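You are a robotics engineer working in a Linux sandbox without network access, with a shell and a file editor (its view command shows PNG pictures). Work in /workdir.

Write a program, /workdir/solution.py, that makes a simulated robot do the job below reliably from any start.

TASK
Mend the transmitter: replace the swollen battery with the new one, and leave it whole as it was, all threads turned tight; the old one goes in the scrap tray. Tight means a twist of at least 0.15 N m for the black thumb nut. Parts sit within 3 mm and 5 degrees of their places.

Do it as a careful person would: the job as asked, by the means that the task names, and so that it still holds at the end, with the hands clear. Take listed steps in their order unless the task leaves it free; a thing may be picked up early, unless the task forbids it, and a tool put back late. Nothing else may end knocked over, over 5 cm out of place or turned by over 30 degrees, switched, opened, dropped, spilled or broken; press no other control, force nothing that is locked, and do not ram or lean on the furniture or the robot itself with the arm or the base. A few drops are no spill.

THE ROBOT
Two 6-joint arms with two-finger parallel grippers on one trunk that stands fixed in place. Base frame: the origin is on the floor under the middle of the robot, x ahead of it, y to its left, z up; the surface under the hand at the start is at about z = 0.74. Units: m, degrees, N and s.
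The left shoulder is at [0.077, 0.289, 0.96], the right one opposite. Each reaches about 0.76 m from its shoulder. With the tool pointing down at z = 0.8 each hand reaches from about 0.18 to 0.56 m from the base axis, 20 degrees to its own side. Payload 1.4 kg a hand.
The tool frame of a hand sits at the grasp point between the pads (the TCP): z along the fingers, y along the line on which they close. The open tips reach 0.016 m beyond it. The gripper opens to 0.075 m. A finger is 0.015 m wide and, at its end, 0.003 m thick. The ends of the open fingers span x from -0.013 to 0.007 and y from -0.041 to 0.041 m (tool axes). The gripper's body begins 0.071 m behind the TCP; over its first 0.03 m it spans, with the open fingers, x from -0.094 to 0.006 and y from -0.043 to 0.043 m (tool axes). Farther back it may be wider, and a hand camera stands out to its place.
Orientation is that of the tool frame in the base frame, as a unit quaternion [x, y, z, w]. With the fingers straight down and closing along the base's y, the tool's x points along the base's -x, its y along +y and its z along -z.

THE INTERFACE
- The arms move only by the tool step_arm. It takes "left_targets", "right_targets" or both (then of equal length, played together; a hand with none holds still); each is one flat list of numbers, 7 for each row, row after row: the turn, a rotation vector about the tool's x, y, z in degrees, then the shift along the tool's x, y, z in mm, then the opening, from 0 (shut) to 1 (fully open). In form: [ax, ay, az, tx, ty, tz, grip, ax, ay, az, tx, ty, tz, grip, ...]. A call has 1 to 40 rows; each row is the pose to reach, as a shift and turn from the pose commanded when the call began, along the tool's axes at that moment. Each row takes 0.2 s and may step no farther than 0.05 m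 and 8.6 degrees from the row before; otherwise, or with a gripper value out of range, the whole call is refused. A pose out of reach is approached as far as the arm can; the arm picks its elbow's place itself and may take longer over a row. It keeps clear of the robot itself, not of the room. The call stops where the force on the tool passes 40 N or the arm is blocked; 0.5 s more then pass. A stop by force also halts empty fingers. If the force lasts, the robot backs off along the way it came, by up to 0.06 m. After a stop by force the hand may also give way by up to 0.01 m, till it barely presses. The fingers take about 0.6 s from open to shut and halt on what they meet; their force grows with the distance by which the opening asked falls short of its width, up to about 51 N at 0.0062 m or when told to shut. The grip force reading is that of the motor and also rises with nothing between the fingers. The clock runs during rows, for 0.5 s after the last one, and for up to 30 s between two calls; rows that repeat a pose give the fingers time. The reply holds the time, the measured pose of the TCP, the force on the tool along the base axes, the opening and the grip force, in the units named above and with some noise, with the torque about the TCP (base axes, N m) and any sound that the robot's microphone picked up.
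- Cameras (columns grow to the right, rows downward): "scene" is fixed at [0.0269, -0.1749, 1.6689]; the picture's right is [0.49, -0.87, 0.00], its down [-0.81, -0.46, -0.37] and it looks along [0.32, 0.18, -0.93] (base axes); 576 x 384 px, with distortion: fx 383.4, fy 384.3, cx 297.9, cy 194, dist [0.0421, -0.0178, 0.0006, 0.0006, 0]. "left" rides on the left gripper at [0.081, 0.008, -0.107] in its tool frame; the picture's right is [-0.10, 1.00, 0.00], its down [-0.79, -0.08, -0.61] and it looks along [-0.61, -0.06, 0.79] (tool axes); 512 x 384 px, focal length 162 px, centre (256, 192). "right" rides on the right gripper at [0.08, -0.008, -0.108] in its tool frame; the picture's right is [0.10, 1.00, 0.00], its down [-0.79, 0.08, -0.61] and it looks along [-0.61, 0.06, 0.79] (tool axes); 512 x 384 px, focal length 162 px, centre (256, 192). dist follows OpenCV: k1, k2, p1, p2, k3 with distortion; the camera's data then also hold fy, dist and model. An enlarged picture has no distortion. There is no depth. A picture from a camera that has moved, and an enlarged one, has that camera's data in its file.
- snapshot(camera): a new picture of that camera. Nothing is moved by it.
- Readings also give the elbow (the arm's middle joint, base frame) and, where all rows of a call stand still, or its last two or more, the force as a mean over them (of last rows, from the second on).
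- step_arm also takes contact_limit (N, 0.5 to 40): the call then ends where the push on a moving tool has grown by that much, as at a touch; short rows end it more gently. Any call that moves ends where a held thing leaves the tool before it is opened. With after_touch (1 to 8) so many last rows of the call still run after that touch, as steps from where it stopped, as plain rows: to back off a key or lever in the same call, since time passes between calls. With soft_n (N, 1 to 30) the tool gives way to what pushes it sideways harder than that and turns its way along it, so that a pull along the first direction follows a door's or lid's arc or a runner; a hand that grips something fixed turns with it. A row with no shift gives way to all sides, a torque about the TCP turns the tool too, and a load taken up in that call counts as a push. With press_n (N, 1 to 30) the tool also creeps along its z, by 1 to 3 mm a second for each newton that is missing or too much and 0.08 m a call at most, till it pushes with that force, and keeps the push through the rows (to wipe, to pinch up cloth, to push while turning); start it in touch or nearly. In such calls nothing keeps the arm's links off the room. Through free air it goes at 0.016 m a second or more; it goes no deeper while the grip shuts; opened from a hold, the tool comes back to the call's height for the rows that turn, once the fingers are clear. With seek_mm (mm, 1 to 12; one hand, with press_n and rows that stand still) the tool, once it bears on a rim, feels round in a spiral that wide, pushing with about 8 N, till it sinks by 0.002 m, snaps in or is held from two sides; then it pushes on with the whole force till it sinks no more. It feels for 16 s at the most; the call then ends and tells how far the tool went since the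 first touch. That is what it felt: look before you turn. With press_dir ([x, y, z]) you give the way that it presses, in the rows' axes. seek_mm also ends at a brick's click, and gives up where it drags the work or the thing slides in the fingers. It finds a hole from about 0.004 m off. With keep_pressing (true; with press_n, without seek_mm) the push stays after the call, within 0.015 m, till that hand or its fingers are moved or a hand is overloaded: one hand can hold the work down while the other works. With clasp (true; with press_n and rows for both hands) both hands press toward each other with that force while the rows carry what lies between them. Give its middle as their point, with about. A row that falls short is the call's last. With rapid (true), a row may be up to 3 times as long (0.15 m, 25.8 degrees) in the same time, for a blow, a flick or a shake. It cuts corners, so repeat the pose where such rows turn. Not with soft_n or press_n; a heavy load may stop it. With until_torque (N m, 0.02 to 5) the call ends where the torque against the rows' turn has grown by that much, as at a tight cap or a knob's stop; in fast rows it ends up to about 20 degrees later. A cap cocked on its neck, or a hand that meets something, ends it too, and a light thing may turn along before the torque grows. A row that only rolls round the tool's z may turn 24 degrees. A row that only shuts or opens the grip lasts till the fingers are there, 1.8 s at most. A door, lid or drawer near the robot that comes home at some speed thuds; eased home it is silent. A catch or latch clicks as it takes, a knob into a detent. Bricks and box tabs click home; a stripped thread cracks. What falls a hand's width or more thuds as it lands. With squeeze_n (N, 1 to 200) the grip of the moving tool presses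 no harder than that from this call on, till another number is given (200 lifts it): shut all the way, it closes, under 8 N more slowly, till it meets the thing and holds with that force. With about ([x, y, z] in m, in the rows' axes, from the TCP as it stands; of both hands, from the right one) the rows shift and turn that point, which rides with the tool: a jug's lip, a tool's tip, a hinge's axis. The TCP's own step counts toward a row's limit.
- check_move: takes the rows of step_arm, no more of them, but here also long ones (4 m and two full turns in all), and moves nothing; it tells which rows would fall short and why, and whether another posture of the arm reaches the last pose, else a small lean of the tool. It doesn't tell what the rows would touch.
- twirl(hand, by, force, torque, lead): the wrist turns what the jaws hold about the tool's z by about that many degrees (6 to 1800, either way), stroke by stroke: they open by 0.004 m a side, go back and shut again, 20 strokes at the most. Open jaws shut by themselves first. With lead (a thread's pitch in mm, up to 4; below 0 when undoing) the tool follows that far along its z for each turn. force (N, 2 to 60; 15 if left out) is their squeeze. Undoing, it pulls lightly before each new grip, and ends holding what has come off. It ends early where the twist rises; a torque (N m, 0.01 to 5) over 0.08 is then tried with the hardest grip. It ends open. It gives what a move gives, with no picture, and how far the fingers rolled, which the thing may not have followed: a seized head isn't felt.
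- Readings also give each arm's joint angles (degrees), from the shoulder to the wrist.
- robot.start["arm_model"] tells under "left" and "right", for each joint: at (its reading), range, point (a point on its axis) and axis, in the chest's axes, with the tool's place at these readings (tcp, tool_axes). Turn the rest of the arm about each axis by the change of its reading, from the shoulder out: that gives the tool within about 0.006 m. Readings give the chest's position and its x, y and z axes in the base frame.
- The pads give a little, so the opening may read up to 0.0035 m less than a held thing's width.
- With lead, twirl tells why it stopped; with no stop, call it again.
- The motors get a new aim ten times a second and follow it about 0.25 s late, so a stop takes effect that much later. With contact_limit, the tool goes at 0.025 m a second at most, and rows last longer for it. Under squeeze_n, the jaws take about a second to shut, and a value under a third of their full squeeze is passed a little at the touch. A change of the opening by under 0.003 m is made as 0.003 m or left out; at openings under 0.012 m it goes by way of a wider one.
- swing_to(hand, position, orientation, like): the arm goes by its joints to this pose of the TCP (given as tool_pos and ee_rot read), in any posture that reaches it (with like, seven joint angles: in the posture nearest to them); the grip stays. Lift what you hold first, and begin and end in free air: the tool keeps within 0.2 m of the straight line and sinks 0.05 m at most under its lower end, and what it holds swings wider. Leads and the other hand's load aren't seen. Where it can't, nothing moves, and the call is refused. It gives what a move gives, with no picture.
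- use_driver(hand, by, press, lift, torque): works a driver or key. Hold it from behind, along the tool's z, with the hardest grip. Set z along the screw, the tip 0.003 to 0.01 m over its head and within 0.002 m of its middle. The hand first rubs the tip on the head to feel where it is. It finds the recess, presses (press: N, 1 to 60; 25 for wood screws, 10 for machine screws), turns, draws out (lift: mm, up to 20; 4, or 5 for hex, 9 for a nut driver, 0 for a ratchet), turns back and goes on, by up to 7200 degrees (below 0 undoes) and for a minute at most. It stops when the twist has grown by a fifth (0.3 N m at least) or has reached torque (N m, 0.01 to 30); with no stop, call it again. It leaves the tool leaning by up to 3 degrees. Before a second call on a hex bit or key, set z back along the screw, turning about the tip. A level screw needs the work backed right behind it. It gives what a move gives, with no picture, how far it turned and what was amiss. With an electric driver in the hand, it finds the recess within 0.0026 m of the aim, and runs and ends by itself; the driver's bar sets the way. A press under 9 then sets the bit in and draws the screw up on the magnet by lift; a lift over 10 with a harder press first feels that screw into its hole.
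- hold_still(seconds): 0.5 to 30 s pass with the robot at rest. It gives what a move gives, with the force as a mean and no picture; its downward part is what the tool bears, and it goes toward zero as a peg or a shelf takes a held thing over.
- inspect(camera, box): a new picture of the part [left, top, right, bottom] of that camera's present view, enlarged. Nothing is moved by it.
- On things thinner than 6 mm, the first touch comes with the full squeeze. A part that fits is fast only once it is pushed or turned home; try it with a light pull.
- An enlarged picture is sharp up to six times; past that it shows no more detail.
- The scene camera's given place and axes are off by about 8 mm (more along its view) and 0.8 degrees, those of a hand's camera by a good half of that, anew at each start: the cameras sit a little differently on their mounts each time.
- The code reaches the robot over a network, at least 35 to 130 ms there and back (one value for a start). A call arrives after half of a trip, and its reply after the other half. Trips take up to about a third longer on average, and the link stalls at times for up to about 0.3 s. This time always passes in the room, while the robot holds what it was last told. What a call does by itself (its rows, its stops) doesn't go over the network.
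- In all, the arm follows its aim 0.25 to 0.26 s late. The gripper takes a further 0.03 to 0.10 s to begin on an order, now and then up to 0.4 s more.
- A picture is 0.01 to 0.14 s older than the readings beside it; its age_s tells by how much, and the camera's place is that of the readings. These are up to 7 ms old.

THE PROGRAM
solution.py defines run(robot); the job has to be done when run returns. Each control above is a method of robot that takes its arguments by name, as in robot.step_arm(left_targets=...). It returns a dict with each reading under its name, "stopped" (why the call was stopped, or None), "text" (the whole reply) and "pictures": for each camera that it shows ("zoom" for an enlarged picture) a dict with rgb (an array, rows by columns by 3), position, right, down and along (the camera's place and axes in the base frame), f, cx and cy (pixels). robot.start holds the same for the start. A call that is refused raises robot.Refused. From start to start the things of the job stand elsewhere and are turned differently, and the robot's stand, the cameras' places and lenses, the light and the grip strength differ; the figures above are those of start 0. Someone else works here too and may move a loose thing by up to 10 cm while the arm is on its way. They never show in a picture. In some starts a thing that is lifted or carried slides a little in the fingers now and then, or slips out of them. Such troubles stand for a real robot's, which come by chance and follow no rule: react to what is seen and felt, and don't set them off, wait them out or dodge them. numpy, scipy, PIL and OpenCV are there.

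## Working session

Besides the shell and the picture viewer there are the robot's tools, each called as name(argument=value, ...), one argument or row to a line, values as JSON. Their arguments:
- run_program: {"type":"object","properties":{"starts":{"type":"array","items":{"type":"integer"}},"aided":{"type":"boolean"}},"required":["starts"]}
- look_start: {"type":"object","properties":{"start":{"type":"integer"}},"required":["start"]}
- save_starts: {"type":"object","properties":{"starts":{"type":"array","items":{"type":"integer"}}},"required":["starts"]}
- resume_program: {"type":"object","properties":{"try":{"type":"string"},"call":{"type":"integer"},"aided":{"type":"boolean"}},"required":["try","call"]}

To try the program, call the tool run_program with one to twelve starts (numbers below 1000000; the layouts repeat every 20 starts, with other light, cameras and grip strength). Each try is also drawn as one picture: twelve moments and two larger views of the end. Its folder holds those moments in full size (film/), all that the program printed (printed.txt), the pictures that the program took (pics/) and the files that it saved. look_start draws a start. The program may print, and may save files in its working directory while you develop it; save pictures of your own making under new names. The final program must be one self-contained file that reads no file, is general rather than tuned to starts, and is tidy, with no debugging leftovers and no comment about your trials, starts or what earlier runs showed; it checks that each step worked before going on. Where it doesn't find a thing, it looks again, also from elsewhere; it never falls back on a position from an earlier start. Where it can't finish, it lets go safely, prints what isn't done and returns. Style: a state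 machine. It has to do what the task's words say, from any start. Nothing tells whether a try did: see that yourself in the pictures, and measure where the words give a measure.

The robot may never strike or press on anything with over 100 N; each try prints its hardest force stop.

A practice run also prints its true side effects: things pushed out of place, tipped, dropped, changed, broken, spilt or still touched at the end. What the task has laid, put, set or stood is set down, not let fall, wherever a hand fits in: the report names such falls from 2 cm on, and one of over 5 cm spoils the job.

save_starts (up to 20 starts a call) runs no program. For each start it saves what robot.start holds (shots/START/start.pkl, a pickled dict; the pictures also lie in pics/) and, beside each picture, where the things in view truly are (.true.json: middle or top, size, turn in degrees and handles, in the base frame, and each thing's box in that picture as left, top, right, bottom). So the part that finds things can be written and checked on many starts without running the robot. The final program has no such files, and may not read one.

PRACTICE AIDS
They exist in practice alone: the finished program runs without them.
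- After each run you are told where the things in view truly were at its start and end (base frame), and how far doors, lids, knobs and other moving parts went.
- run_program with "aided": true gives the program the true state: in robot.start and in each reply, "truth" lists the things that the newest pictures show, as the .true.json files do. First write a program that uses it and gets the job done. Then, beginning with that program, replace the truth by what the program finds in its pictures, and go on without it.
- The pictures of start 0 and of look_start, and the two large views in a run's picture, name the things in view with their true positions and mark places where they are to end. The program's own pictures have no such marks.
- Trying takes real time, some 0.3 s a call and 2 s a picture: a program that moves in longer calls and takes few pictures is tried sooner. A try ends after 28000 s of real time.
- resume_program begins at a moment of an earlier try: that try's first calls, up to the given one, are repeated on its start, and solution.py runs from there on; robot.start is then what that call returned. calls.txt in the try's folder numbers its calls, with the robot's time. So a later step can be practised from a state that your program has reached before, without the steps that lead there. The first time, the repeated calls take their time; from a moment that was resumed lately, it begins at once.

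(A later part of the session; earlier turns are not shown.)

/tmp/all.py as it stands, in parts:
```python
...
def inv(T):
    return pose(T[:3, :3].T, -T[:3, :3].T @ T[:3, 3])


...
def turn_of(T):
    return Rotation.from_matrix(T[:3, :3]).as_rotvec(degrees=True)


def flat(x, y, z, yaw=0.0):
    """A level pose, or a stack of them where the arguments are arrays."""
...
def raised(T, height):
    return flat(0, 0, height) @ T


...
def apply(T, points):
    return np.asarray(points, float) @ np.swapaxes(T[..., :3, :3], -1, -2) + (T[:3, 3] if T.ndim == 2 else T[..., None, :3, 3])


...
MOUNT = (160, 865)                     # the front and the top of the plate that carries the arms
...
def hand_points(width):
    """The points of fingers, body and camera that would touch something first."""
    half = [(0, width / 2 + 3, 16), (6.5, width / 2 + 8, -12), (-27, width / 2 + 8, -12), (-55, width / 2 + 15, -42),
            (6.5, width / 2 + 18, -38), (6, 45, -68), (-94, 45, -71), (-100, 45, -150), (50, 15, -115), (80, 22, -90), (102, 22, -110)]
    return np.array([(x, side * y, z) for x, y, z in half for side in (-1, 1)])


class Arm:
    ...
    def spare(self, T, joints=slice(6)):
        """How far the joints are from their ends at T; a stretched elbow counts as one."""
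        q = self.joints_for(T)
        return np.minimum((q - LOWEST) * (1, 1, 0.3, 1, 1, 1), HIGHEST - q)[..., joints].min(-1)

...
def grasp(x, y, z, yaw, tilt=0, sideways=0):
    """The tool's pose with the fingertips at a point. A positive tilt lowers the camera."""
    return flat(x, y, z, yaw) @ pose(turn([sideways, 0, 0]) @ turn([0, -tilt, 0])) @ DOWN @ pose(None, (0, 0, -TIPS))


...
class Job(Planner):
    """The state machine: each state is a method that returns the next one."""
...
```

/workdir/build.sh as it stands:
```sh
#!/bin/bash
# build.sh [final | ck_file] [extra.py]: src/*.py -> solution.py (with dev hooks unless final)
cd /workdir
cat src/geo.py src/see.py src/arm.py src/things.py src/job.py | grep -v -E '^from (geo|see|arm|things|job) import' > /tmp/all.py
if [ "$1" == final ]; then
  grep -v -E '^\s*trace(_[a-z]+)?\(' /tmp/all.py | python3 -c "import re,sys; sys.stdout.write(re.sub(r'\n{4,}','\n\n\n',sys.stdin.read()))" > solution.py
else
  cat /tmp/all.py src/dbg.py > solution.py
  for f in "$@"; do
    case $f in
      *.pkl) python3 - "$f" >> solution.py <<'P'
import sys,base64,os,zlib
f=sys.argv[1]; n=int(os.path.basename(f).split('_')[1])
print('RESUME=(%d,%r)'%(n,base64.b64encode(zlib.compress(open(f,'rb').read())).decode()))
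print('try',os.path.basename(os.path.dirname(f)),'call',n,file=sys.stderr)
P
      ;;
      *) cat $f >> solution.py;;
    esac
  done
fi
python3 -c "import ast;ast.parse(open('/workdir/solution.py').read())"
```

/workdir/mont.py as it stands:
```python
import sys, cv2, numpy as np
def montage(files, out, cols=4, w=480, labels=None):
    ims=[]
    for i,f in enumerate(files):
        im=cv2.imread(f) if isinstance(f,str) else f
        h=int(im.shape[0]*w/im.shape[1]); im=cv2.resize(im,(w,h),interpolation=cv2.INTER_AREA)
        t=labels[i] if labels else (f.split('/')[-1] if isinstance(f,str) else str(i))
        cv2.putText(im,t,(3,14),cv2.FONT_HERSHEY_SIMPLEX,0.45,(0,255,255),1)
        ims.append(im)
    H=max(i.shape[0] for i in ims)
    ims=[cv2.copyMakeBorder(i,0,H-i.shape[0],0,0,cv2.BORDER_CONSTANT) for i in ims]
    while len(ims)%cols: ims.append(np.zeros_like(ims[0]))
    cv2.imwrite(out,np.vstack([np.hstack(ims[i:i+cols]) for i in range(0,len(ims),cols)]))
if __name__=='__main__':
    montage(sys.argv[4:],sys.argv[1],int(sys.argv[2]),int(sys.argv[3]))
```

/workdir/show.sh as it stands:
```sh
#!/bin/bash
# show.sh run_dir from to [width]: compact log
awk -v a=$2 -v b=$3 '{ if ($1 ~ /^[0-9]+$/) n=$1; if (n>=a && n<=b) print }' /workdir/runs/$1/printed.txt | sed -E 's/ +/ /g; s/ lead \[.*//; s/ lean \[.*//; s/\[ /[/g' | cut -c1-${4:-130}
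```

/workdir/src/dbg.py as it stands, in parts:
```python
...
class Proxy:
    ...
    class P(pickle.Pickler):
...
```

run_program(
  starts=[0,3,6,8,13,14,15,16,17,19],
  aided=true,
)

```text
start 0: the program ran to its end; ended at 512 s after 334 calls; force stops 0; side effects: none; picture: runs/030_start0/film.png
truly, at the start (base frame, m): transmitter housing middle [0.392, 0.073, 0.766], turned -52.0 degrees; screen board middle [0.362, 0.05, 0.774], turned -52.0 degrees; orange key pad middle [0.337, 0.03, 0.776], turned -52.0 degrees; white face plate middle [0.362, 0.05, 0.785], turned -52.0 degrees; new battery middle [0.463, -0.201, 0.749], turned 60.0 degrees; black thumb nut middle [0.293, 0.074, 0.786], turned -52.0 degrees; black thumb nut middle [0.369, -0.024, 0.786], turned -52.0 degrees; blue stick knob middle [0.339, 0.105, 0.79], turned -52.0 degrees; blue stick knob middle [0.411, 0.014, 0.79], turned -52.0 degrees; scrap top [0.285, -0.22, 0.744], turned -90.0 degrees; scrap tray middle [0.285, -0.22, 0.754], turned -90.0 degrees; leaflet middle [0.682, 0.009, 0.873], turned -95.0 degrees
truly, at the end (base frame, m): transmitter housing middle [0.387, 0.071, 0.766], turned -54.0 degrees; screen board middle [0.521, 0.243, 0.748], turned 2.0 degrees; orange key pad middle [0.522, 0.212, 0.75], turned 2.0 degrees; white face plate middle [0.345, 0.282, 0.752], turned -148.0 degrees; new battery middle [0.463, -0.201, 0.749], turned 60.0 degrees; black thumb nut middle [0.441, 0.408, 0.747], turned 78.0 degrees; black thumb nut middle [0.335, 0.429, 0.747], turned 105.0 degrees; blue stick knob middle [0.481, 0.346, 0.749], turned 3.0 degrees; blue stick knob middle [0.298, 0.383, 0.749], turned 31.0 degrees; swollen battery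 middle [0.325, -0.126, 0.749], turned 66.0 degrees; scrap top [0.285, -0.22, 0.744], turned -90.0 degrees; scrap tray middle [0.285, -0.22, 0.754], turned -90.0 degrees; leaflet middle [0.682, 0.009, 0.873], turned -95.0 degrees

start 3: the program ran to its end; ended at 790 s after 438 calls; force stops 0; side effects: none; picture: runs/030_start3/film.png
truly, at the start (base frame, m): transmitter housing middle [0.325, 0.171, 0.766], turned -134.0 degrees; screen board middle [0.298, 0.197, 0.774], turned -134.0 degrees; orange key pad middle [0.275, 0.219, 0.776], turned -134.0 degrees; white face plate middle [0.298, 0.197, 0.785], turned -134.0 degrees; new battery middle [0.597, -0.078, 0.749], turned -121.0 degrees; black thumb nut middle [0.313, 0.27, 0.786], turned -134.0 degrees; black thumb nut middle [0.226, 0.181, 0.786], turned -134.0 degrees; blue stick knob middle [0.35, 0.228, 0.79], turned -134.0 degrees; blue stick knob middle [0.269, 0.144, 0.79], turned -134.0 degrees; scrap top [0.285, -0.17, 0.744], turned -90.0 degrees; scrap tray middle [0.285, -0.17, 0.754], turned -90.0 degrees; leaflet middle [0.63, 0.213, 0.873], turned -85.0 degrees
truly, at the end (base frame, m): transmitter housing middle [0.38, 0.115, 0.766], turned -146.0 degrees; screen board middle [0.353, 0.329, 0.763], turned -99.0 degrees; orange key pad middle [0.32, 0.336, 0.767], turned -105.0 degrees; white face plate middle [0.337, 0.296, 0.752], turned -148.0 degrees; new battery middle [0.597, -0.078, 0.749], turned -121.0 degrees; black thumb nut middle [0.38, 0.488, 0.747], turned -31.0 degrees; black thumb nut middle [0.321, 0.504, 0.747], turned 24.0 degrees; blue stick knob middle [0.456, 0.375, 0.749], turned -147.0 degrees; blue stick knob middle [0.416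, 0.432, 0.749], turned -85.0 degrees; swollen battery middle [0.36, 0.146, 0.754], turned -146.0 degrees; leaflet middle [0.63, 0.213, 0.873], turned -85.0 degrees

start 6: the program ran to its end; ended at 1235 s after 1098 calls; force stops 0; side effects: none; picture: runs/030_start6/film.png
truly, at the start (base frame, m): transmitter housing middle [0.53, 0.115, 0.766], turned -121.0 degrees; screen board middle [0.498, 0.134, 0.774], turned -121.0 degrees; orange key pad middle [0.471, 0.15, 0.776], turned -121.0 degrees; white face plate middle [0.498, 0.134, 0.785], turned -121.0 degrees; new battery middle [0.557, -0.089, 0.749], turned -59.0 degrees; black thumb nut middle [0.495, 0.208, 0.786], turned -121.0 degrees; black thumb nut middle [0.432, 0.101, 0.786], turned -121.0 degrees; blue stick knob middle [0.542, 0.176, 0.79], turned -121.0 degrees; blue stick knob middle [0.482, 0.076, 0.79], turned -121.0 degrees; scrap top [0.435, -0.22, 0.744], turned -90.0 degrees; scrap tray middle [0.435, -0.22, 0.754], turned -90.0 degrees
truly, at the end (base frame, m): transmitter housing middle [0.532, 0.113, 0.766], turned -121.0 degrees; screen board middle [0.499, 0.132, 0.774], turned -121.0 degrees; orange key pad middle [0.472, 0.149, 0.776], turned -121.0 degrees; white face plate middle [0.5, 0.132, 0.785], turned -121.0 degrees; black thumb nut middle [0.497, 0.206, 0.786], turned -47.0 degrees; black thumb nut middle [0.433, 0.1, 0.786], turned -115.0 degrees; blue stick knob middle [0.543, 0.174, 0.79], turned -120.0 degrees; blue stick knob middle [0.483, 0.074, 0.79], turned -91.0 degrees; swollen battery middle [0.433, -0.22, 0.753], turned 149.0 degrees; scrap top [0.435, -0.22, 0.744], turned -90.0 degrees; scrap tray middle [0.435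, -0.22, 0.754], turned -90.0 degrees

start 8: the program ran to its end; ended at 1070 s after 974 calls; force stops 0; side effects: none; picture: runs/030_start8/film.png
truly, at the start (base frame, m): transmitter housing middle [0.453, 0.177, 0.766], turned -84.0 degrees; screen board middle [0.416, 0.173, 0.774], turned -84.0 degrees; orange key pad middle [0.384, 0.17, 0.776], turned -84.0 degrees; white face plate middle [0.416, 0.173, 0.785], turned -84.0 degrees; new battery middle [0.454, -0.202, 0.749], turned 85.0 degrees; black thumb nut middle [0.37, 0.23, 0.786], turned -84.0 degrees; black thumb nut middle [0.383, 0.107, 0.786], turned -84.0 degrees; blue stick knob middle [0.426, 0.232, 0.79], turned -84.0 degrees; blue stick knob middle [0.438, 0.117, 0.79], turned -84.0 degrees; scrap top [0.37, -0.061, 0.744], turned -73.0 degrees; scrap tray middle [0.37, -0.061, 0.754], turned -73.0 degrees; leaflet middle [0.721, 0.185, 0.873], turned -94.0 degrees
truly, at the end (base frame, m): transmitter housing middle [0.442, 0.174, 0.766], turned -89.0 degrees; screen board middle [0.404, 0.173, 0.774], turned -88.0 degrees; orange key pad middle [0.373, 0.172, 0.776], turned -88.0 degrees; white face plate middle [0.404, 0.174, 0.785], turned -89.0 degrees; black thumb nut middle [0.363, 0.234, 0.786], turned -41.0 degrees; black thumb nut middle [0.366, 0.11, 0.786], turned -29.0 degrees; blue stick knob middle [0.419, 0.232, 0.79], turned -115.0 degrees; blue stick knob middle [0.422, 0.116, 0.79], turned -124.0 degrees; swollen battery middle [0.373, -0.061, 0.753], turned -48.0 degrees; scrap top [0.374, -0.067, 0.744], turned -73.0 degrees; scrap tray middle [0.374, -0.067, 0.754], turned -73.0 degrees

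start 13: the program ran to its end; ended at 273 s after 188 calls; force stops 0; side effects: none; picture: runs/030_start13/film.png
truly, at the start (base frame, m): transmitter housing middle [0.368, 0.163, 0.766], turned -96.0 degrees; screen board middle [0.33, 0.167, 0.774], turned -96.0 degrees; orange key pad middle [0.299, 0.171, 0.776], turned -96.0 degrees; white face plate middle [0.33, 0.167, 0.785], turned -96.0 degrees; new battery middle [0.48, -0.013, 0.749], turned -156.0 degrees; black thumb nut middle [0.297, 0.233, 0.786], turned -96.0 degrees; black thumb nut middle [0.284, 0.11, 0.786], turned -96.0 degrees; blue stick knob middle [0.352, 0.223, 0.79], turned -96.0 degrees; blue stick knob middle [0.34, 0.108, 0.79], turned -96.0 degrees; scrap top [0.268, -0.049, 0.744], turned -91.0 degrees; scrap tray middle [0.268, -0.049, 0.754], turned -91.0 degrees; leaflet middle [0.688, -0.045, 0.873], turned -82.0 degrees
truly, at the end (base frame, m): transmitter housing middle [0.366, 0.165, 0.766], turned -95.0 degrees; screen board middle [0.328, 0.168, 0.774], turned -95.0 degrees; orange key pad middle [0.297, 0.171, 0.776], turned -95.0 degrees; white face plate middle [0.328, 0.168, 0.785], turned -95.0 degrees; new battery middle [0.48, -0.013, 0.749], turned -156.0 degrees; black thumb nut middle [0.284, 0.241, 0.79], turned 51.0 degrees; black thumb nut middle [0.283, 0.11, 0.786], turned -95.0 degrees; blue stick knob middle [0.521, 0.249, 0.749], turned -95.0 degrees; blue stick knob middle [0.337, 0.503, 0.749], turned -34.0 degrees; scrap top [0.268, -0.049, 0.744], turned -91.0 degrees; scrap tray middle [0.268, -0.049, 0.754], turned -91.0 degrees

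start 14: the program ran to its end; ended at 793 s after 382 calls; force stops 0; side effects: none; picture: runs/030_start14/film.png
truly, at the start (base frame, m): transmitter housing middle [0.512, 0.282, 0.766], turned -137.0 degrees; screen board middle [0.486, 0.31, 0.774], turned -137.0 degrees; orange key pad middle [0.465, 0.333, 0.776], turned -137.0 degrees; white face plate middle [0.486, 0.31, 0.785], turned -137.0 degrees; new battery middle [0.651, 0.025, 0.749], turned 104.0 degrees; black thumb nut middle [0.504, 0.381, 0.786], turned -137.0 degrees; black thumb nut middle [0.414, 0.296, 0.786], turned -137.0 degrees; blue stick knob middle [0.54, 0.338, 0.79], turned -137.0 degrees; blue stick knob middle [0.455, 0.258, 0.79], turned -137.0 degrees; scrap top [0.447, -0.002, 0.744], turned 110.0 degrees; scrap tray middle [0.447, -0.002, 0.754], turned 110.0 degrees
truly, at the end (base frame, m): transmitter housing middle [0.509, 0.284, 0.766], turned -134.0 degrees; screen board middle [0.481, 0.311, 0.774], turned -134.0 degrees; orange key pad middle [0.459, 0.333, 0.776], turned -135.0 degrees; white face plate middle [0.453, 0.436, 0.771], turned -142.0 degrees; new battery middle [0.651, 0.025, 0.749], turned 104.0 degrees; blue stick knob middle [0.339, 0.343, 0.749], turned -150.0 degrees; blue stick knob middle [0.441, 0.104, 0.749], turned -146.0 degrees; scrap top [0.447, -0.002, 0.744], turned 110.0 degrees

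start 15: the program ran to its end; ended at 590 s after 416 calls; force stops 0; side effects: none; picture: runs/030_start15/film.png
truly, at the start (base frame, m): transmitter housing middle [0.39, 0.045, 0.766], turned -87.0 degrees; screen board middle [0.353, 0.043, 0.774], turned -87.0 degrees; orange key pad middle [0.321, 0.041, 0.776], turned -87.0 degrees; white face plate middle [0.353, 0.043, 0.785], turned -87.0 degrees; new battery middle [0.632, -0.226, 0.749], turned -125.0 degrees; black thumb nut middle [0.31, 0.103, 0.786], turned -87.0 degrees; black thumb nut middle [0.316, -0.021, 0.786], turned -87.0 degrees; blue stick knob middle [0.366, 0.102, 0.79], turned -87.0 degrees; blue stick knob middle [0.372, -0.014, 0.79], turned -87.0 degrees; scrap top [0.335, -0.27, 0.744], turned -90.0 degrees; scrap tray middle [0.335, -0.27, 0.754], turned -90.0 degrees; leaflet middle [0.652, 0.127, 0.873], turned -84.0 degrees
truly, at the end (base frame, m): transmitter housing middle [0.386, 0.044, 0.766], turned -88.0 degrees; screen board middle [0.361, 0.339, 0.748], turned -92.0 degrees; orange key pad middle [0.329, 0.34, 0.75], turned -92.0 degrees; white face plate middle [0.339, 0.243, 0.752], turned 178.0 degrees; new battery middle [0.349, 0.043, 0.754], turned -89.0 degrees; black thumb nut middle [0.436, 0.391, 0.747], turned -3.0 degrees; black thumb nut middle [0.475, 0.264, 0.747], turned -168.0 degrees; blue stick knob middle [0.479, 0.201, 0.749], turned -93.0 degrees; blue stick knob middle [0.457, 0.338, 0.749], turned -36.0 degrees; swollen battery middle [0.33, -0.27, 0.753], turned -139.0 degrees; scrap top [0.335, -0.27, 0.744], turned -90.0 degrees; scrap tray middle [0.335, -0.27, 0.754], turned -90.0 degrees; leaflet middle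 [0.652, 0.127, 0.873], turned -84.0 degrees

start 16: the program ran to its end; ended at 1364 s after 1346 calls; force stops 0; side effects: none; picture: runs/030_start16/film.png
truly, at the start (base frame, m): transmitter housing middle [0.469, 0.117, 0.766], turned -35.0 degrees; screen board middle [0.448, 0.086, 0.774], turned -35.0 degrees; orange key pad middle [0.429, 0.06, 0.776], turned -35.0 degrees; white face plate middle [0.448, 0.086, 0.785], turned -35.0 degrees; new battery middle [0.484, -0.079, 0.749], turned 68.0 degrees; black thumb nut middle [0.374, 0.089, 0.786], turned -35.0 degrees; black thumb nut middle [0.475, 0.018, 0.786], turned -35.0 degrees; blue stick knob middle [0.409, 0.133, 0.79], turned -35.0 degrees; blue stick knob middle [0.504, 0.066, 0.79], turned -35.0 degrees; scrap top [0.385, -0.22, 0.744], turned -90.0 degrees; scrap tray middle [0.385, -0.22, 0.754], turned -90.0 degrees
truly, at the end (base frame, m): transmitter housing middle [0.472, 0.116, 0.766], turned -36.0 degrees; screen board middle [0.45, 0.086, 0.774], turned -36.0 degrees; orange key pad middle [0.431, 0.06, 0.776], turned -36.0 degrees; white face plate middle [0.45, 0.087, 0.785], turned -36.0 degrees; black thumb nut middle [0.377, 0.089, 0.786], turned -136.0 degrees; black thumb nut middle [0.478, 0.017, 0.786], turned 17.0 degrees; blue stick knob middle [0.413, 0.133, 0.79], turned -14.0 degrees; blue stick knob middle [0.507, 0.065, 0.79], turned -33.0 degrees; swollen battery middle [0.385, -0.223, 0.753], turned -103.0 degrees; scrap top [0.386, -0.22, 0.744], turned -90.0 degrees; scrap tray middle [0.386, -0.22, 0.754], turned -90.0 degrees

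start 17: the program ran to its end; ended at 936 s after 845 calls; force stops 0; side effects: none; picture: runs/030_start17/film.png
truly, at the start (base frame, m): transmitter housing middle [0.405, 0.304, 0.766], turned -93.0 degrees; screen board middle [0.368, 0.306, 0.774], turned -93.0 degrees; orange key pad middle [0.336, 0.307, 0.776], turned -93.0 degrees; white face plate middle [0.368, 0.306, 0.785], turned -93.0 degrees; new battery middle [0.242, 0.11, 0.749], turned -27.0 degrees; black thumb nut middle [0.33, 0.37, 0.786], turned -93.0 degrees; black thumb nut middle [0.325, 0.246, 0.786], turned -93.0 degrees; blue stick knob middle [0.386, 0.363, 0.79], turned -93.0 degrees; blue stick knob middle [0.381, 0.247, 0.79], turned -93.0 degrees; scrap top [0.48, -0.004, 0.744], turned -153.0 degrees; scrap tray middle [0.48, -0.004, 0.754], turned -153.0 degrees; leaflet middle [0.639, 0.326, 0.873], turned -88.0 degrees
truly, at the end (base frame, m): transmitter housing middle [0.397, 0.305, 0.766], turned -92.0 degrees; screen board middle [0.36, 0.306, 0.774], turned -92.0 degrees; orange key pad middle [0.328, 0.308, 0.776], turned -92.0 degrees; white face plate middle [0.361, 0.307, 0.785], turned -92.0 degrees; black thumb nut middle [0.322, 0.37, 0.786], turned -45.0 degrees; black thumb nut middle [0.318, 0.246, 0.786], turned -70.0 degrees; blue stick knob middle [0.378, 0.364, 0.79], turned -56.0 degrees; blue stick knob middle [0.374, 0.248, 0.79], turned -95.0 degrees; swollen battery middle [0.48, -0.006, 0.753], turned -134.0 degrees; scrap top [0.48, -0.004, 0.744], turned -153.0 degrees; leaflet middle [0.639, 0.326, 0.873], turned -88.0 degrees

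start 19: the program ran to its end; ended at 1144 s after 938 calls; force stops 0; side effects: none; picture: runs/030_start19/film.png
truly, at the start (base frame, m): transmitter housing middle [0.539, 0.083, 0.766], turned -28.0 degrees; screen board middle [0.522, 0.05, 0.774], turned -28.0 degrees; orange key pad middle [0.507, 0.022, 0.776], turned -28.0 degrees; white face plate middle [0.522, 0.05, 0.785], turned -28.0 degrees; new battery middle [0.51, -0.129, 0.749], turned -68.0 degrees; black thumb nut middle [0.448, 0.044, 0.786], turned -28.0 degrees; black thumb nut middle [0.558, -0.014, 0.786], turned -28.0 degrees; blue stick knob middle [0.478, 0.092, 0.79], turned -28.0 degrees; blue stick knob middle [0.581, 0.037, 0.79], turned -28.0 degrees; scrap top [0.435, -0.27, 0.744], turned -90.0 degrees; scrap tray middle [0.435, -0.27, 0.754], turned -90.0 degrees
truly, at the end (base frame, m): transmitter housing middle [0.541, 0.085, 0.766], turned -29.0 degrees; screen board middle [0.523, 0.052, 0.774], turned -29.0 degrees; orange key pad middle [0.508, 0.024, 0.776], turned -30.0 degrees; white face plate middle [0.523, 0.053, 0.785], turned -29.0 degrees; black thumb nut middle [0.45, 0.048, 0.786], turned 40.0 degrees; black thumb nut middle [0.558, -0.013, 0.786], turned -14.0 degrees; blue stick knob middle [0.48, 0.095, 0.79], turned -54.0 degrees; blue stick knob middle [0.582, 0.038, 0.79], turned -33.0 degrees; swollen battery middle [0.434, -0.271, 0.753], turned -151.0 degrees; scrap top [0.435, -0.27, 0.744], turned -90.0 degrees; scrap tray middle [0.435, -0.27, 0.754], turned -90.0 degrees
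```

```bash
cd /workdir; for d in runs/030*; do echo "--- $d"; grep -E -A0 "INJECT|^[a-z_]+: |Error|STOPPED|Not done" $d/printed.txt | grep -v '^--' | sed -E 's/ +/ /g' | cut -c1-100 | uniq -c | head -12; done
```

```text
--- runs/030_start0
      1  283 INJECT drop swollen battery 8
      1 carry: the swollen battery has left the fingers
      4 approach: the right arm was stopped: out of reach
      1 STOPPED
--- runs/030_start13
      1  143 INJECT drop thumb nut 1
      1 carry: the thumb nut has left the fingers
      4 approach: the left arm was stopped: out of reach
      1 STOPPED
--- runs/030_start14
      1  154 INJECT drop thumb nut 12
      1 carry: the thumb nut has left the fingers
      1  247 INJECT drop face plate 6
      1 carry: the face plate has left the fingers
      4 find: the face plate is nowhere to be seen
      1 STOPPED
--- runs/030_start15
      1  261 INJECT drop screen board 4
      1 carry: the screen board has left the fingers
      1  283 INJECT drop screen board 13
      1 carry: the screen board has left the fingers
      4 plan: no way is seen to bring the screen board to the seat
      1 STOPPED
--- runs/030_start16
      1  258 INJECT drop screen board 15
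      1 carry: the screen board has left the fingers
      1  283 INJECT drop swollen battery 2
      2 carry: the swollen battery has left the fingers
      1  614 INJECT move thumb nut [299.1 101.6 745.0 y119.8 t0.2] [310.9 5.7 745.0 y119.8 t0.2]
      1 insert: the thumb nut does not go in
--- runs/030_start17
      1  326 INJECT move screen board [379.5 139.9 740.0 y-90.2 t0.0] [321.7 100.8 740.0 y-68.5 t0.0]
      1  374 INJECT move face plate [317.9 498.0 740.0 y-0.3 t0.0] [313.0 565.8 740.0 y-10.9 t0.0]
      1  388 INJECT drop face plate 1
      1 carry: the face plate has left the fingers
--- runs/030_start19
      1  324 INJECT drop swollen battery 7
      1 carry: the swollen battery has left the fingers
      1  334 INJECT move swollen battery [396.6 -127.1 740.0 y-111.6 t0.0] [366.8 -57.7 740.0 y-135.0 t0.0]
      1  347 INJECT drop swollen battery 3
      1 carry: the swollen battery has left the fingers
      1  499 INJECT move face plate [439.4 378.7 740.0 y-0.5 t0.0] [526.7 394.7 740.0 y8.6 t0.0]
--- runs/030_start3
      1  261 INJECT drop face plate 8
      1 carry: the face plate has left the fingers
      1  279 INJECT drop screen board 10
      1 carry: the screen board has left the fingers
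      4 find: the screen board is nowhere to be seen
      1 STOPPED
--- runs/030_start6
      1  312 INJECT drop swollen battery 1
      1 carry: the swollen battery has left the fingers
      1 pick: the fingers have missed the swollen battery
      1  354 INJECT drop swollen battery 14
      1 carry: the swollen battery has left the fingers
      1  440 INJECT move screen board [375.1 519.7 740.0 y-90.0 t0.0] [414.5 582.2 740.0 y-97.1 t0.0]
      1 1021 INJECT move stick knob [336.3 438.4 740.7 y-60.0 t0.3] [361.6 349.7 740.7 y-60.0 t0.3]
--- runs/030_start8
      1  837 INJECT move stick knob [275.4 399.5 741.3 y-60.2 t0.4] [303.4 328.2 741.3 y-60.2 t0.4]
```

```bash
cd /workdir && ./show.sh 030_start0 283 315 230 | cut -c1-230 | head -50; echo ------; ./show.sh 030_start13 143 168 230 | head -50
```

```text
 283 fit transmitter q=0.91 d [0.1 1. 0.9] [0.1 -0. -0.1] at [359.4 47.9 740.9 y-55.5 t0.1]
 283 == carry t=421 cpu=14 swollen battery tray
 283 INJECT drop swollen battery 8
 284 . r t424 [318.6 -171.7 846.1 y-115.6 t11.1] F [0.6 0.9 -0.2] Mz -0.01 w41.7
 285 . r t426 [318.8 -172.4 845.9 y-115.7 t11.0] F [1.8 0.3 -0.7] Mz 0.01 w0.0
 truth new battery [463. -201. 749.] yaw 60.0 tilt 0 rel [264.7 -60.9 9. ]
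 truth swollen battery [325. -126. 749.] yaw 66.0 tilt 0 rel [122.9 -128.5 9. ]
carry: the swollen battery has left the fingers
 286 == recover t=426 cpu=14 swollen battery tray
 287 . r t427 [318.5 -172.0 845.8 y-115.6 t11.0] F [0.9 0.2 -0.3] Mz -0.02 w49.9
 288 . r t428 [318.5 -172.1 845.8 y-115.6 t11.0] F [0.8 0.3 -0.8] Mz -0.01 w49.9
 288 == find t=428 cpu=14 swollen battery tray
 290 fit swollen battery q=0.87 d [24.2 -10. -2.3] [-0.1 0.4 64.1] at [325.7 -128.8 737.7 y64.1 t0.4]
 291 . r t431 [346.3 -115.5 870.8 y-147.3 t0.2] F [-2.3 -1.5 -0.4] Mz 0.03 w49.9
 293 fit swollen battery q=0.99 d [24.2 -11. 0.4] [0.7 0.4 64.7] at [324.1 -127.3 740.4 y64.7 t0.8]
 293 == plan t=431 cpu=15 swollen battery tray
 293 plan swollen battery tray 23.49 right [-0.0 15.5 21.1 y90.0 t28.0] tray
 293 == approach t=431 cpu=15 swollen battery tray
 294 ## step_arm ["right hand out of reach, approached as far as the arm can: row 18 (row 18: the arm would meet the robot's body; short by 0.008 m and 0.0 degrees)"]
 294 . r t436 [293.6 -112.2 806.1 y154.8 t27.6] F [0.2 0.5 0.1] Mz 0.0 w53.0
approach: the right arm was stopped: out of reach
 295 == recover t=436 cpu=15 swollen battery tray
 296 . r t438 [293.9 -112.7 806.0 y154.7 t27.5] F [-0.3 0.1 -0.1] Mz 0.0 w65.1
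 297 . r t439 [293.0 -113.5 844.8 y155.0 t27.5] F [-0.8 -1.4 -1.6] Mz 0.04 w65.1
 298 . r t442 [267.2 -397.7 961.3 y154.9 t10.2] F [0.6 0.6 -1.6] Mz -0.01 w65.1
 299 . l t447 [377.3 28.9 872.7 y139.8 t0.8] F [-3. 2.5 -0.6] Mz -0.02 w58.1
 300 fit transmitter q=1.00 d [-6. 10.8 4.1] [0.7 -0.1 -0.7] at [364.8 59.0 744.1 y-56.2 t0.7]
 300 == find t=447 cpu=15 swollen battery tray
 302 fit swollen battery q=0.89 d [24.1 -12.5 -2.1] [-0.1 1.9 62.6] at [323.0 -117.1 737.9 y62.6 t1.8]
 303 . l t452 [269.4 398.5 962.6 y-154.4 t10.7] F [1. -0.2 1. ] Mz 0.06 w58.1
 304 . r t456 [342.1 -102.6 868.4 y-144.7 t0.3] F [-1.9 -1.9 -0.8] Mz 0.02 w65.1
 306 fit swollen battery q=0.99 d [24.5 -10.9 0.3] [0.2 0.3 64.7] at [325.4 -127.8 740.3 y64.7 t0.3]
 306 == plan t=456 cpu=16 swollen battery tray
 306 plan swollen battery tray 23.43 right [-0.0 15.5 21.1 y90.0 t28.0] tray
 306 == approach t=456 cpu=16 swollen battery tray
 307 ## step_arm ["right hand out of reach, approached as far as the arm can: row 18 (row 18: the arm would meet the robot's body; short by 0.008 m and 0.0 degrees)"]
 307 . r t461 [292.9 -113.7 805.5 y154.7 t27.7] F [0.5 -0.2 0. ] Mz 0.03 w53.4
approach: the right arm was stopped: out of reach
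 308 == recover t=461 cpu=16 swollen battery tray
 309 . r t462 [292.9 -114.0 805.3 y154.8 t27.6] F [0.6 -1.2 0.4] Mz 0.01 w65.5
 310 . r t464 [293.6 -113.5 844.3 y154.9 t27.6] F [0.3 -0.2 -1. ] Mz -0.01 w65.5
 311 . r t467 [268.2 -399.2 959.8 y154.9 t10.2] F [-0.1 0.5 -0.8] Mz -0.01 w65.5
 312 . l t472 [382.6 40.9 872.0 y140.5 t0.8] F [-2.8 1.3 0.3] Mz 0.01 w58.1
 313 fit transmitter q=1.00 d [-1. -1.1 -0. ] [-0.1 0.2 -0.1] at [361.9 58.5 740.0 y-56.3 t0.2]
 313 == find t=472 cpu=16 swollen battery tray
 315 fit swollen battery q=0.89 d [24.2 -12.8 -2.6] [-0.3 1.7 62.6] at [321.8 -117.5 737.4 y62.6 t1.7]
------
 143 fit thumb nut q=0.97 d [-0.3 -0.1 0.4] [0. -0. -0.] at [294.1 235.0 809.4 y-89.9 t0.2]
 143 == carry t=207 cpu=15 thumb nut table
 143 INJECT drop thumb nut 1
 144 . l t209 [324.0 260.6 845.3 y-75.3 t0.9] F [-1.9 -0.8 -0.6] Mz 0.04 w26.6
 145 . l t211 [325.3 261.0 845.1 y-75.3 t0.9] F [-0.8 -0.2 0.2] Mz 0.01 w0.0
 truth black thumb nut [284. 241. 790.] yaw 51.0 tilt 90 rel [-68.6 -50.8 50. ]
 truth black thumb nut [283. 110. 786.] yaw -95.0 tilt 0 rel [62. -40.4 46. ]
carry: the thumb nut has left the fingers
 146 == recover t=211 cpu=15 thumb nut table
 147 . l t212 [325.8 261.3 845.2 y-75.3 t0.9] F [-0.4 0.1 -0.1] Mz 0.03 w50.4
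 148 . l t213 [325.8 261.3 845.2 y-75.3 t0.9] F [-1.3 -1.3 0.3] Mz 0.02 w50.4
 148 == find t=213 cpu=15 thumb nut table
 150 fit thumb nut q=0.58 d [-2.3 -2.3 0.5] [0. -0. 3.] at [274.0 248.8 740.5 y3.0 t0.0]
 150 fit thumb nut q=0.66 d [5.1 -5.1 13.3] [0. -0. 0.] at [289.8 237.1 781.3 y0.0 t0.0]
 150 fit thumb nut q=0.56 d [5.5 -10.9 20.3] [-0.1 0.1 87.3] at [281.8 240.1 760.3 y87.3 t0.1]
 150 fit thumb nut q=0.63 d [9.4 -3.8 23.4] [0. 0. -112.7] at [285.6 247.2 763.4 y-112.7 t0.0]
 150 fit thumb nut q=0.95 d [5.1 -5.1 13.3] [-0.4 0.1 145.2] at [289.9 237.2 781.3 y145.2 t0.3]
 150 fit thumb nut q=0.83 d [3.7 -3.8 13.7] [-0.1 -0.3 -41.6] at [288.4 238.5 781.7 y-41.6 t0.3]
 151 . l t221 [313.6 231.1 912.0 y164.9 t0.2] F [-0.2 0.5 -0.7] Mz 0.03 w50.4
 153 fit thumb nut q=0.59 d [-3.6 0.8 24.8] [-0. 0. 0.] at [281.3 237.6 764.8 y0.0 t0.0]
 153 fit thumb nut q=0.55 d [-4.8 3. 14.3] [-0. 0. 0.] at [275.8 242.1 782.3 y0.0 t0.0]
 153 fit thumb nut q=0.68 d [-2.1 0.1 14.3] [-0.2 0.1 143.4] at [282.9 236.9 754.3 y143.4 t0.1]
 153 fit thumb nut q=0.65 d [-4. 1.7 12. ] [-0.1 -0.4 -36.1] at [281.0 238.5 752.0 y-36.1 t0.4]
 153 fit thumb nut q=0.99 d [-3.7 2.1 18.1] [1.5 -0.5 145.4] at [276.9 241.2 786.1 y145.4 t1.2]
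 153 fit thumb nut q=0.71 d [-5. 3.2 14.7] [0.1 0.4 -34.7] at [275.6 242.3 782.7 y-34.7 t0.4]
 153 == plan t=221 cpu=19 thumb nut table
 153 plan thumb nut table 42.11 left [4.3 -0.0 15.9 y-0.0 t42.0] table
 153 == approach t=221 cpu=19 thumb nut table
 154 ## step_arm ["left hand out of reach, approached as far as the arm can: row 12 (row 12: the arm would meet the robot's body; short by 0.005 m and 0.0 degrees)"]
 154 . l t227 [252.4 258.3 837.1 y145.1 t40.8] F [0.4 0.9 0.5] Mz -0.01 w37.2
approach: the left arm was stopped: out of reach
 155 == recover t=228 cpu=19 thumb nut table
 156 . l t228 [251.8 257.8 836.6 y145.2 t40.7] F [0.7 -0.7 -0.8] Mz 0.03 w49.2
 157 . l t229 [251.9 258.2 843.7 y145.2 t40.8] F [0. -1.1 -0.3] Mz 0.03 w49.2
 158 . l t232 [356.8 162.5 871.5 y155.2 t0.2] F [-2.3 0.7 -0.5] Mz -0.03 w49.2
 159 fit transmitter q=1.00 d [0.8 -12.1 -0. ] [-0.6 0.7 -0.3] at [323.5 171.8 740.0 y-90.2 t0.9]
 159 == find t=232 cpu=20 thumb nut table
 161 fit thumb nut q=0.57 d [0.8 -4.1 -3.3] [0. -0. 0.] at [271.8 243.8 736.7 y0.0 t0.0]
 161 fit thumb nut q=0.75 d [0.3 -2.9 16.4] [0. -0. 0.] at [273.7 239.2 784.4 y0.0 t0.0]
 161 fit thumb nut q=0.57 d [6.2 -5.7 3.3] [0. -0.1 52.1] at [277.2 242.1 743.3 y52.1 t0.1]
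 161 fit thumb nut q=0.66 d [1.8 1.5 17.7] [0. 0. -120.9] at [272.8 249.3 757.7 y-120.9 t0.0]
 161 fit thumb nut q=0.93 d [1.3 -3.5 14.3] [0.2 -0.1 145.4] at [274.7 238.7 782.3 y145.4 t0.1]
 161 fit thumb nut q=0.77 d [-0.5 4.9 -0.4] [0.1 0. -118.6] at [272.9 247.0 767.6 y-118.6 t0.1]
 162 . l t236 [298.5 231.8 913.8 y163.9 t0.2] F [1.9 -0.9 0.3] Mz 0.0 w49.2
 164 fit thumb nut q=0.52 d [-0.8 -2.1 -2.6] [0. -0. 0.] at [287.9 237.3 737.4 y0.0 t0.0]
 164 fit thumb nut q=0.60 d [-5.1 2.2 11.9] [0. -0. 3.] at [277.3 243.8 779.9 y3.0 t0.0]
 164 fit thumb nut q=0.98 d [-10.4 3.6 42.4] [1.6 -0.3 145.9] at [278.3 243.1 782.4 y145.9 t1.2]
 164 fit thumb nut q=0.51 d [2.3 2.6 5.9] [0. -0. -159.9] at [291.0 242.0 745.9 y-159.9 t0.0]
 164 == plan t=236 cpu=23 thumb nut table
 164 plan thumb nut table 38.99 left [4.3 -0.0 15.9 y-0.0 t42.0] table
```

```bash
cd /workdir && ls runs/030_start14/film | tail -3; python3 mont.py m.png 2 740 $(for s in 14 3 15 13; do ls runs/030_start$s/film/* | tail -1; done)
```

```text
09_558s.png
10_743s.png
11_793s.png
```

View /workdir/m.png

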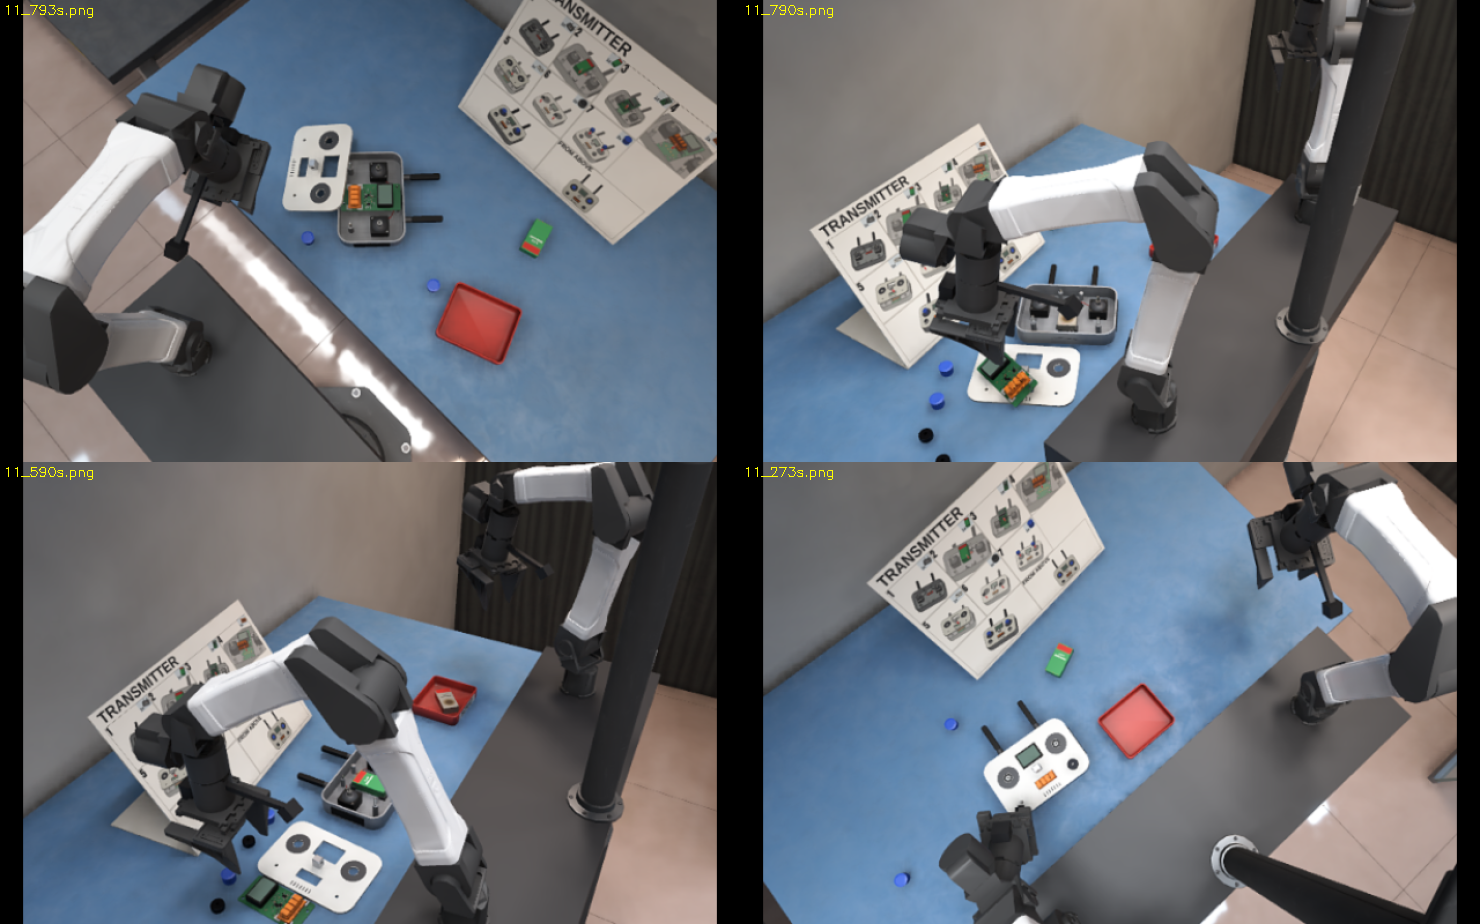

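```bash
cd /workdir && cat > x/probe.py <<'EOF'
import re
def run(robot):
    job = Job(robot); arm = job.arms[1]
    for yaw in (0, -25, 40):
      for tilt in (0, 15, 28, 42):
        for x in (230, 260, 290, 320):
            T0 = flat(x, -200, 900, yaw) @ grasp(0, 0, 0, 0, tilt)
            path = [T0] + [raised(T0, -h) for h in range(5, 165, 5)]
            numbers = []
            for T in path:
                D = inv(arm.read) @ T; numbers += [float(v) for v in (*turn_of(D), *D[:3, 3], 0.7)]
            text = robot.check_move(right_targets=numbers)['text']
            m = re.findall(r'row (\d+): ([^;]*)', text)
            if m:
                T = path[int(m[0][0]) - 1]; P = apply(T, hand_points(50)); off = np.maximum(P[:, 0] - MOUNT[0], P[:, 2] - MOUNT[1])
                print(yaw, tilt, x, 'row', m[0], 'tipz', round(apply(T, (0, 0, 16))[2]), 'off', off[-6:].round(), 'spare', arm.spare(T).round())
            else:
                T = path[-1]; P = apply(T, hand_points(50)); off = np.maximum(P[:, 0] - MOUNT[0], P[:, 2] - MOUNT[1])
                print(yaw, tilt, x, 'ok', 'off', off[-6:].round(), text[:80] if tilt == 0 and x == 230 else '')
EOF
./build.sh x/probe.py; grep -n -B14 -A3 "^carry: the swollen" runs/030_start16/printed.txt | tail -22 | sed -E 's/ +/ /g; s/ lead.*//; s/ lean.*//' | cut -c1-150; grep -E "dipped|== (insert|pick|recover)|truth black" runs/030_start16/printed.txt | awk '/^ *[0-9]+/{n=$1} n>600 && n<1000' | sed -E 's/ +/ /g' | cut -c1-130 | head -60
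```

```text
393- 286 == recover t=416 cpu=18 swollen battery tray
394- 287 . r t417 [381.1 128.4 842.5 y-145.9 t28.8] F [ 1.3 1.1 -0.4] Mz -0.01 w49.6
395- 288 . r t418 [380.3 127.3 843.2 y-145.9 t28.4] F [-0.9 -0.8 -0.6] Mz 0.0 w49.6
--
411- 297 fit swollen battery q=0.95 d [-0. -0.6 1.4] [ 1.1 -2. -3.2] at [380.1 167.3 745.7 y-53.7 t1.3]
412- 297 == pick t=440 cpu=21 swollen battery tray
413- 298 . r t441 [366.3 155.5 786.7 y-143.5 t25.0] F [-0.8 -2. 0.8] Mz 0.02 w52.8
414- 299 fit swollen battery q=0.86 d [-0.5 0.9 0.2] [0.3 0.1 0. ] at [380.5 168.2 745.9 y-53.7 t1.5]
415- 300 . r t442 [366.9 157.3 786.7 y-143.5 t25.4] F [-1.7 -1.8 0.8] Mz 0.03 w52.8
416- 301 . r t444 [375.0 164.4 767.2 y-143.6 t25.9] F [-2.4 -3.9 0.5] Mz 0.01 w52.8
417- 302 . r t445 [375.3 163.6 766.9 y-143.5 t25.7] F [-2.5 -3.5 1. ] Mz -0.04 w35.7
418- 302 == lift t=445 cpu=21 swollen battery tray
419- 303 . r t446 [374.9 161.6 774.8 y-143.5 t25.4] F [-0.5 1.1 -1.7] Mz -0.02 w35.7
420- 304 fit swollen battery q=0.91 d [ 0.6 0.2 -0.3] [-0.2 0.1 -0.2] at [380.7 165.8 753.5 y-54.0 t1.1]
421- 305 fit transmitter q=0.88 d [2.1 0.1 0.3] [-0. -0.2 -0.4] at [380.8 166.6 740.3 y-54.2 t0.2]
422- 305 == carry t=446 cpu=21 swollen battery tray
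423- 306 ## step_arm ['stopped in row 5 (right hand): the held thing left the tool; the commanded pose is now the measured one']
424- 306 . r t450 [384.7 139.3 841.4 y-145.4 t25.2] F [-0.1 -0.4 -0.4] Mz 0.0 w0.0
425:carry: the swollen battery has left the fingers
426- 307 == recover t=450 cpu=21 swollen battery tray
427- 308 . r t452 [384.2 139.6 841.4 y-145.3 t25.1] F [ 1. 1.5 -0.4] Mz 0.02 w49.9
428- 309 . r t452 [384.2 138.6 843.1 y-145.3 t24.9] F [ 1.4 2. -1.2] Mz -0.02 w49.9
 603 dipped [-0.1 -0.4 13.9 y-0.1 t0.6] [-3.3 -4.4]
 621 == pick t=743 cpu=47 thumb nut seat
 640 == insert t=760 cpu=47 thumb nut seat
 truth black thumb nut [313. 190. 803.] yaw -111.0 tilt 1 rel [-60.5 -38.3 63. ]
 660 dipped [1.8 1.3 13.2 y-0.0 t0.2] [0.2]
 truth black thumb nut [313. 190. 799.] yaw -111.0 tilt 1 rel [-60.5 -38.3 59. ]
 truth black thumb nut [311. 190. 801.] yaw -111.0 tilt 1 rel [-61.7 -39.9 61. ]
 673 dipped [-0.0 -0.6 7.8 y-0.0 t1.3] [-5.2]
 truth black thumb nut [310. 190. 794.] yaw -111.0 tilt 1 rel [-62.4 -40.7 54. ]
 truth black thumb nut [311. 190. 791.] yaw -111.0 tilt 0 rel [-61.7 -39.9 51. ]
 truth black thumb nut [310. 190. 791.] yaw -111.0 tilt 0 rel [-62.4 -40.7 51. ]
 truth black thumb nut [311. 190. 786.] yaw -152.0 tilt 0 rel [-61.7 -39.9 46. ]
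 759 == pick t=907 cpu=50 thumb nut seat
 776 == insert t=925 cpu=51 thumb nut seat
 truth black thumb nut [311. 190. 786.] yaw -152.0 tilt 0 rel [-61.7 -39.9 46. ]
 truth black thumb nut [392. 95. 800.] yaw 35.0 tilt 1 rel [ 63. -34.6 60. ]
 795 dipped [1.5 1.0 17.1 y-0.0 t0.8] [4.1]
 truth black thumb nut [311. 190. 786.] yaw -152.0 tilt 0 rel [-61.7 -39.9 46. ]
 truth black thumb nut [392. 95. 800.] yaw 35.0 tilt 0 rel [ 63. -34.6 60. ]
 truth black thumb nut [311. 190. 786.] yaw -152.0 tilt 0 rel [-61.7 -39.9 46. ]
 truth black thumb nut [392. 94. 800.] yaw 35.0 tilt 0 rel [ 63.8 -35.2 60. ]
 807 dipped [1.6 0.9 17.3 y-0.0 t0.8] [4.3]
 truth black thumb nut [311. 190. 786.] yaw -152.0 tilt 0 rel [-61.7 -39.9 46. ]
 truth black thumb nut [392. 94. 800.] yaw 34.0 tilt 0 rel [ 63.8 -35.2 60. ]
 truth black thumb nut [311. 190. 786.] yaw -152.0 tilt 0 rel [-61.7 -39.9 46. ]
 truth black thumb nut [391. 94. 800.] yaw 34.0 tilt 0 rel [ 63.2 -36. 60. ]
 819 dipped [1.6 0.8 17.2 y-0.0 t0.8] [4.2]
 truth black thumb nut [311. 190. 786.] yaw -152.0 tilt 0 rel [-61.7 -39.9 46. ]
 truth black thumb nut [391. 94. 800.] yaw 34.0 tilt 0 rel [ 63.2 -36. 60. ]
 truth black thumb nut [311. 190. 786.] yaw -152.0 tilt 0 rel [-61.7 -39.9 46. ]
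 truth black thumb nut [392. 94. 800.] yaw 34.0 tilt 1 rel [ 63.8 -35.2 60. ]
 853 dipped [2.3 1.2 17.1 y-0.0 t0.9] [4.1]
 truth black thumb nut [311. 190. 786.] yaw -152.0 tilt 0 rel [-61.7 -39.9 46. ]
 truth black thumb nut [392. 94. 800.] yaw 34.0 tilt 1 rel [ 63.8 -35.2 60. ]
 truth black thumb nut [311. 190. 786.] yaw -152.0 tilt 0 rel [-61.7 -39.9 46. ]
 truth black thumb nut [390. 95. 800.] yaw 34.0 tilt 0 rel [ 61.8 -36.1 60. ]
 883 dipped [0.4 0.2 17.0 y-0.0 t0.7] [4.]
 truth black thumb nut [311. 190. 786.] yaw -152.0 tilt 0 rel [-61.7 -39.9 46. ]
 truth black thumb nut [390. 95. 800.] yaw 34.0 tilt 0 rel [ 61.8 -36.1 60. ]
 truth black thumb nut [311. 190. 786.] yaw -152.0 tilt 0 rel [-61.7 -39.9 46. ]
 truth black thumb nut [391. 94. 800.] yaw 35.0 tilt 0 rel [ 63.2 -36. 60. ]
 915 dipped [2.0 0.3 16.8 y-0.0 t0.7] [3.8]
 truth black thumb nut [311. 190. 786.] yaw -152.0 tilt 0 rel [-61.7 -39.9 46. ]
 truth black thumb nut [391. 94. 800.] yaw 35.0 tilt 0 rel [ 63.2 -36. 60. ]
 truth black thumb nut [311. 190. 786.] yaw -152.0 tilt 0 rel [-61.7 -39.9 46. ]
 truth black thumb nut [392. 95. 800.] yaw 34.0 tilt 0 rel [ 63. -34.6 60. ]
 951 dipped [1.5 1.3 17.2 y-0.0 t1.1] [4.2]
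 truth black thumb nut [311. 190. 786.] yaw -152.0 tilt 0 rel [-61.7 -39.9 46. ]
 truth black thumb nut [392. 95. 800.] yaw 34.0 tilt 0 rel [ 63. -34.6 60. ]
 truth black thumb nut [311. 190. 786.] yaw -152.0 tilt 0 rel [-61.7 -39.9 46. ]
 truth black thumb nut [390. 93. 800.] yaw 35.0 tilt 1 rel [ 63.3 -37.4 60. ]
 989 dipped [1.6 -0.2 16.8 y-0.0 t1.1] [3.8]
 truth black thumb nut [311. 190. 786.] yaw -152.0 tilt 0 rel [-61.7 -39.9 46. ]
 truth black thumb nut [390. 94. 800.] yaw 35.0 tilt 0 rel [ 62.5 -36.7 60. ]
 truth black thumb nut [311. 190. 786.] yaw -152.0 tilt 0 rel [-61.7 -39.9 46. ]
 truth black thumb nut [392. 93. 800.] yaw 34.0 tilt 1 rel [ 64.6 -35.8 60. ]
```

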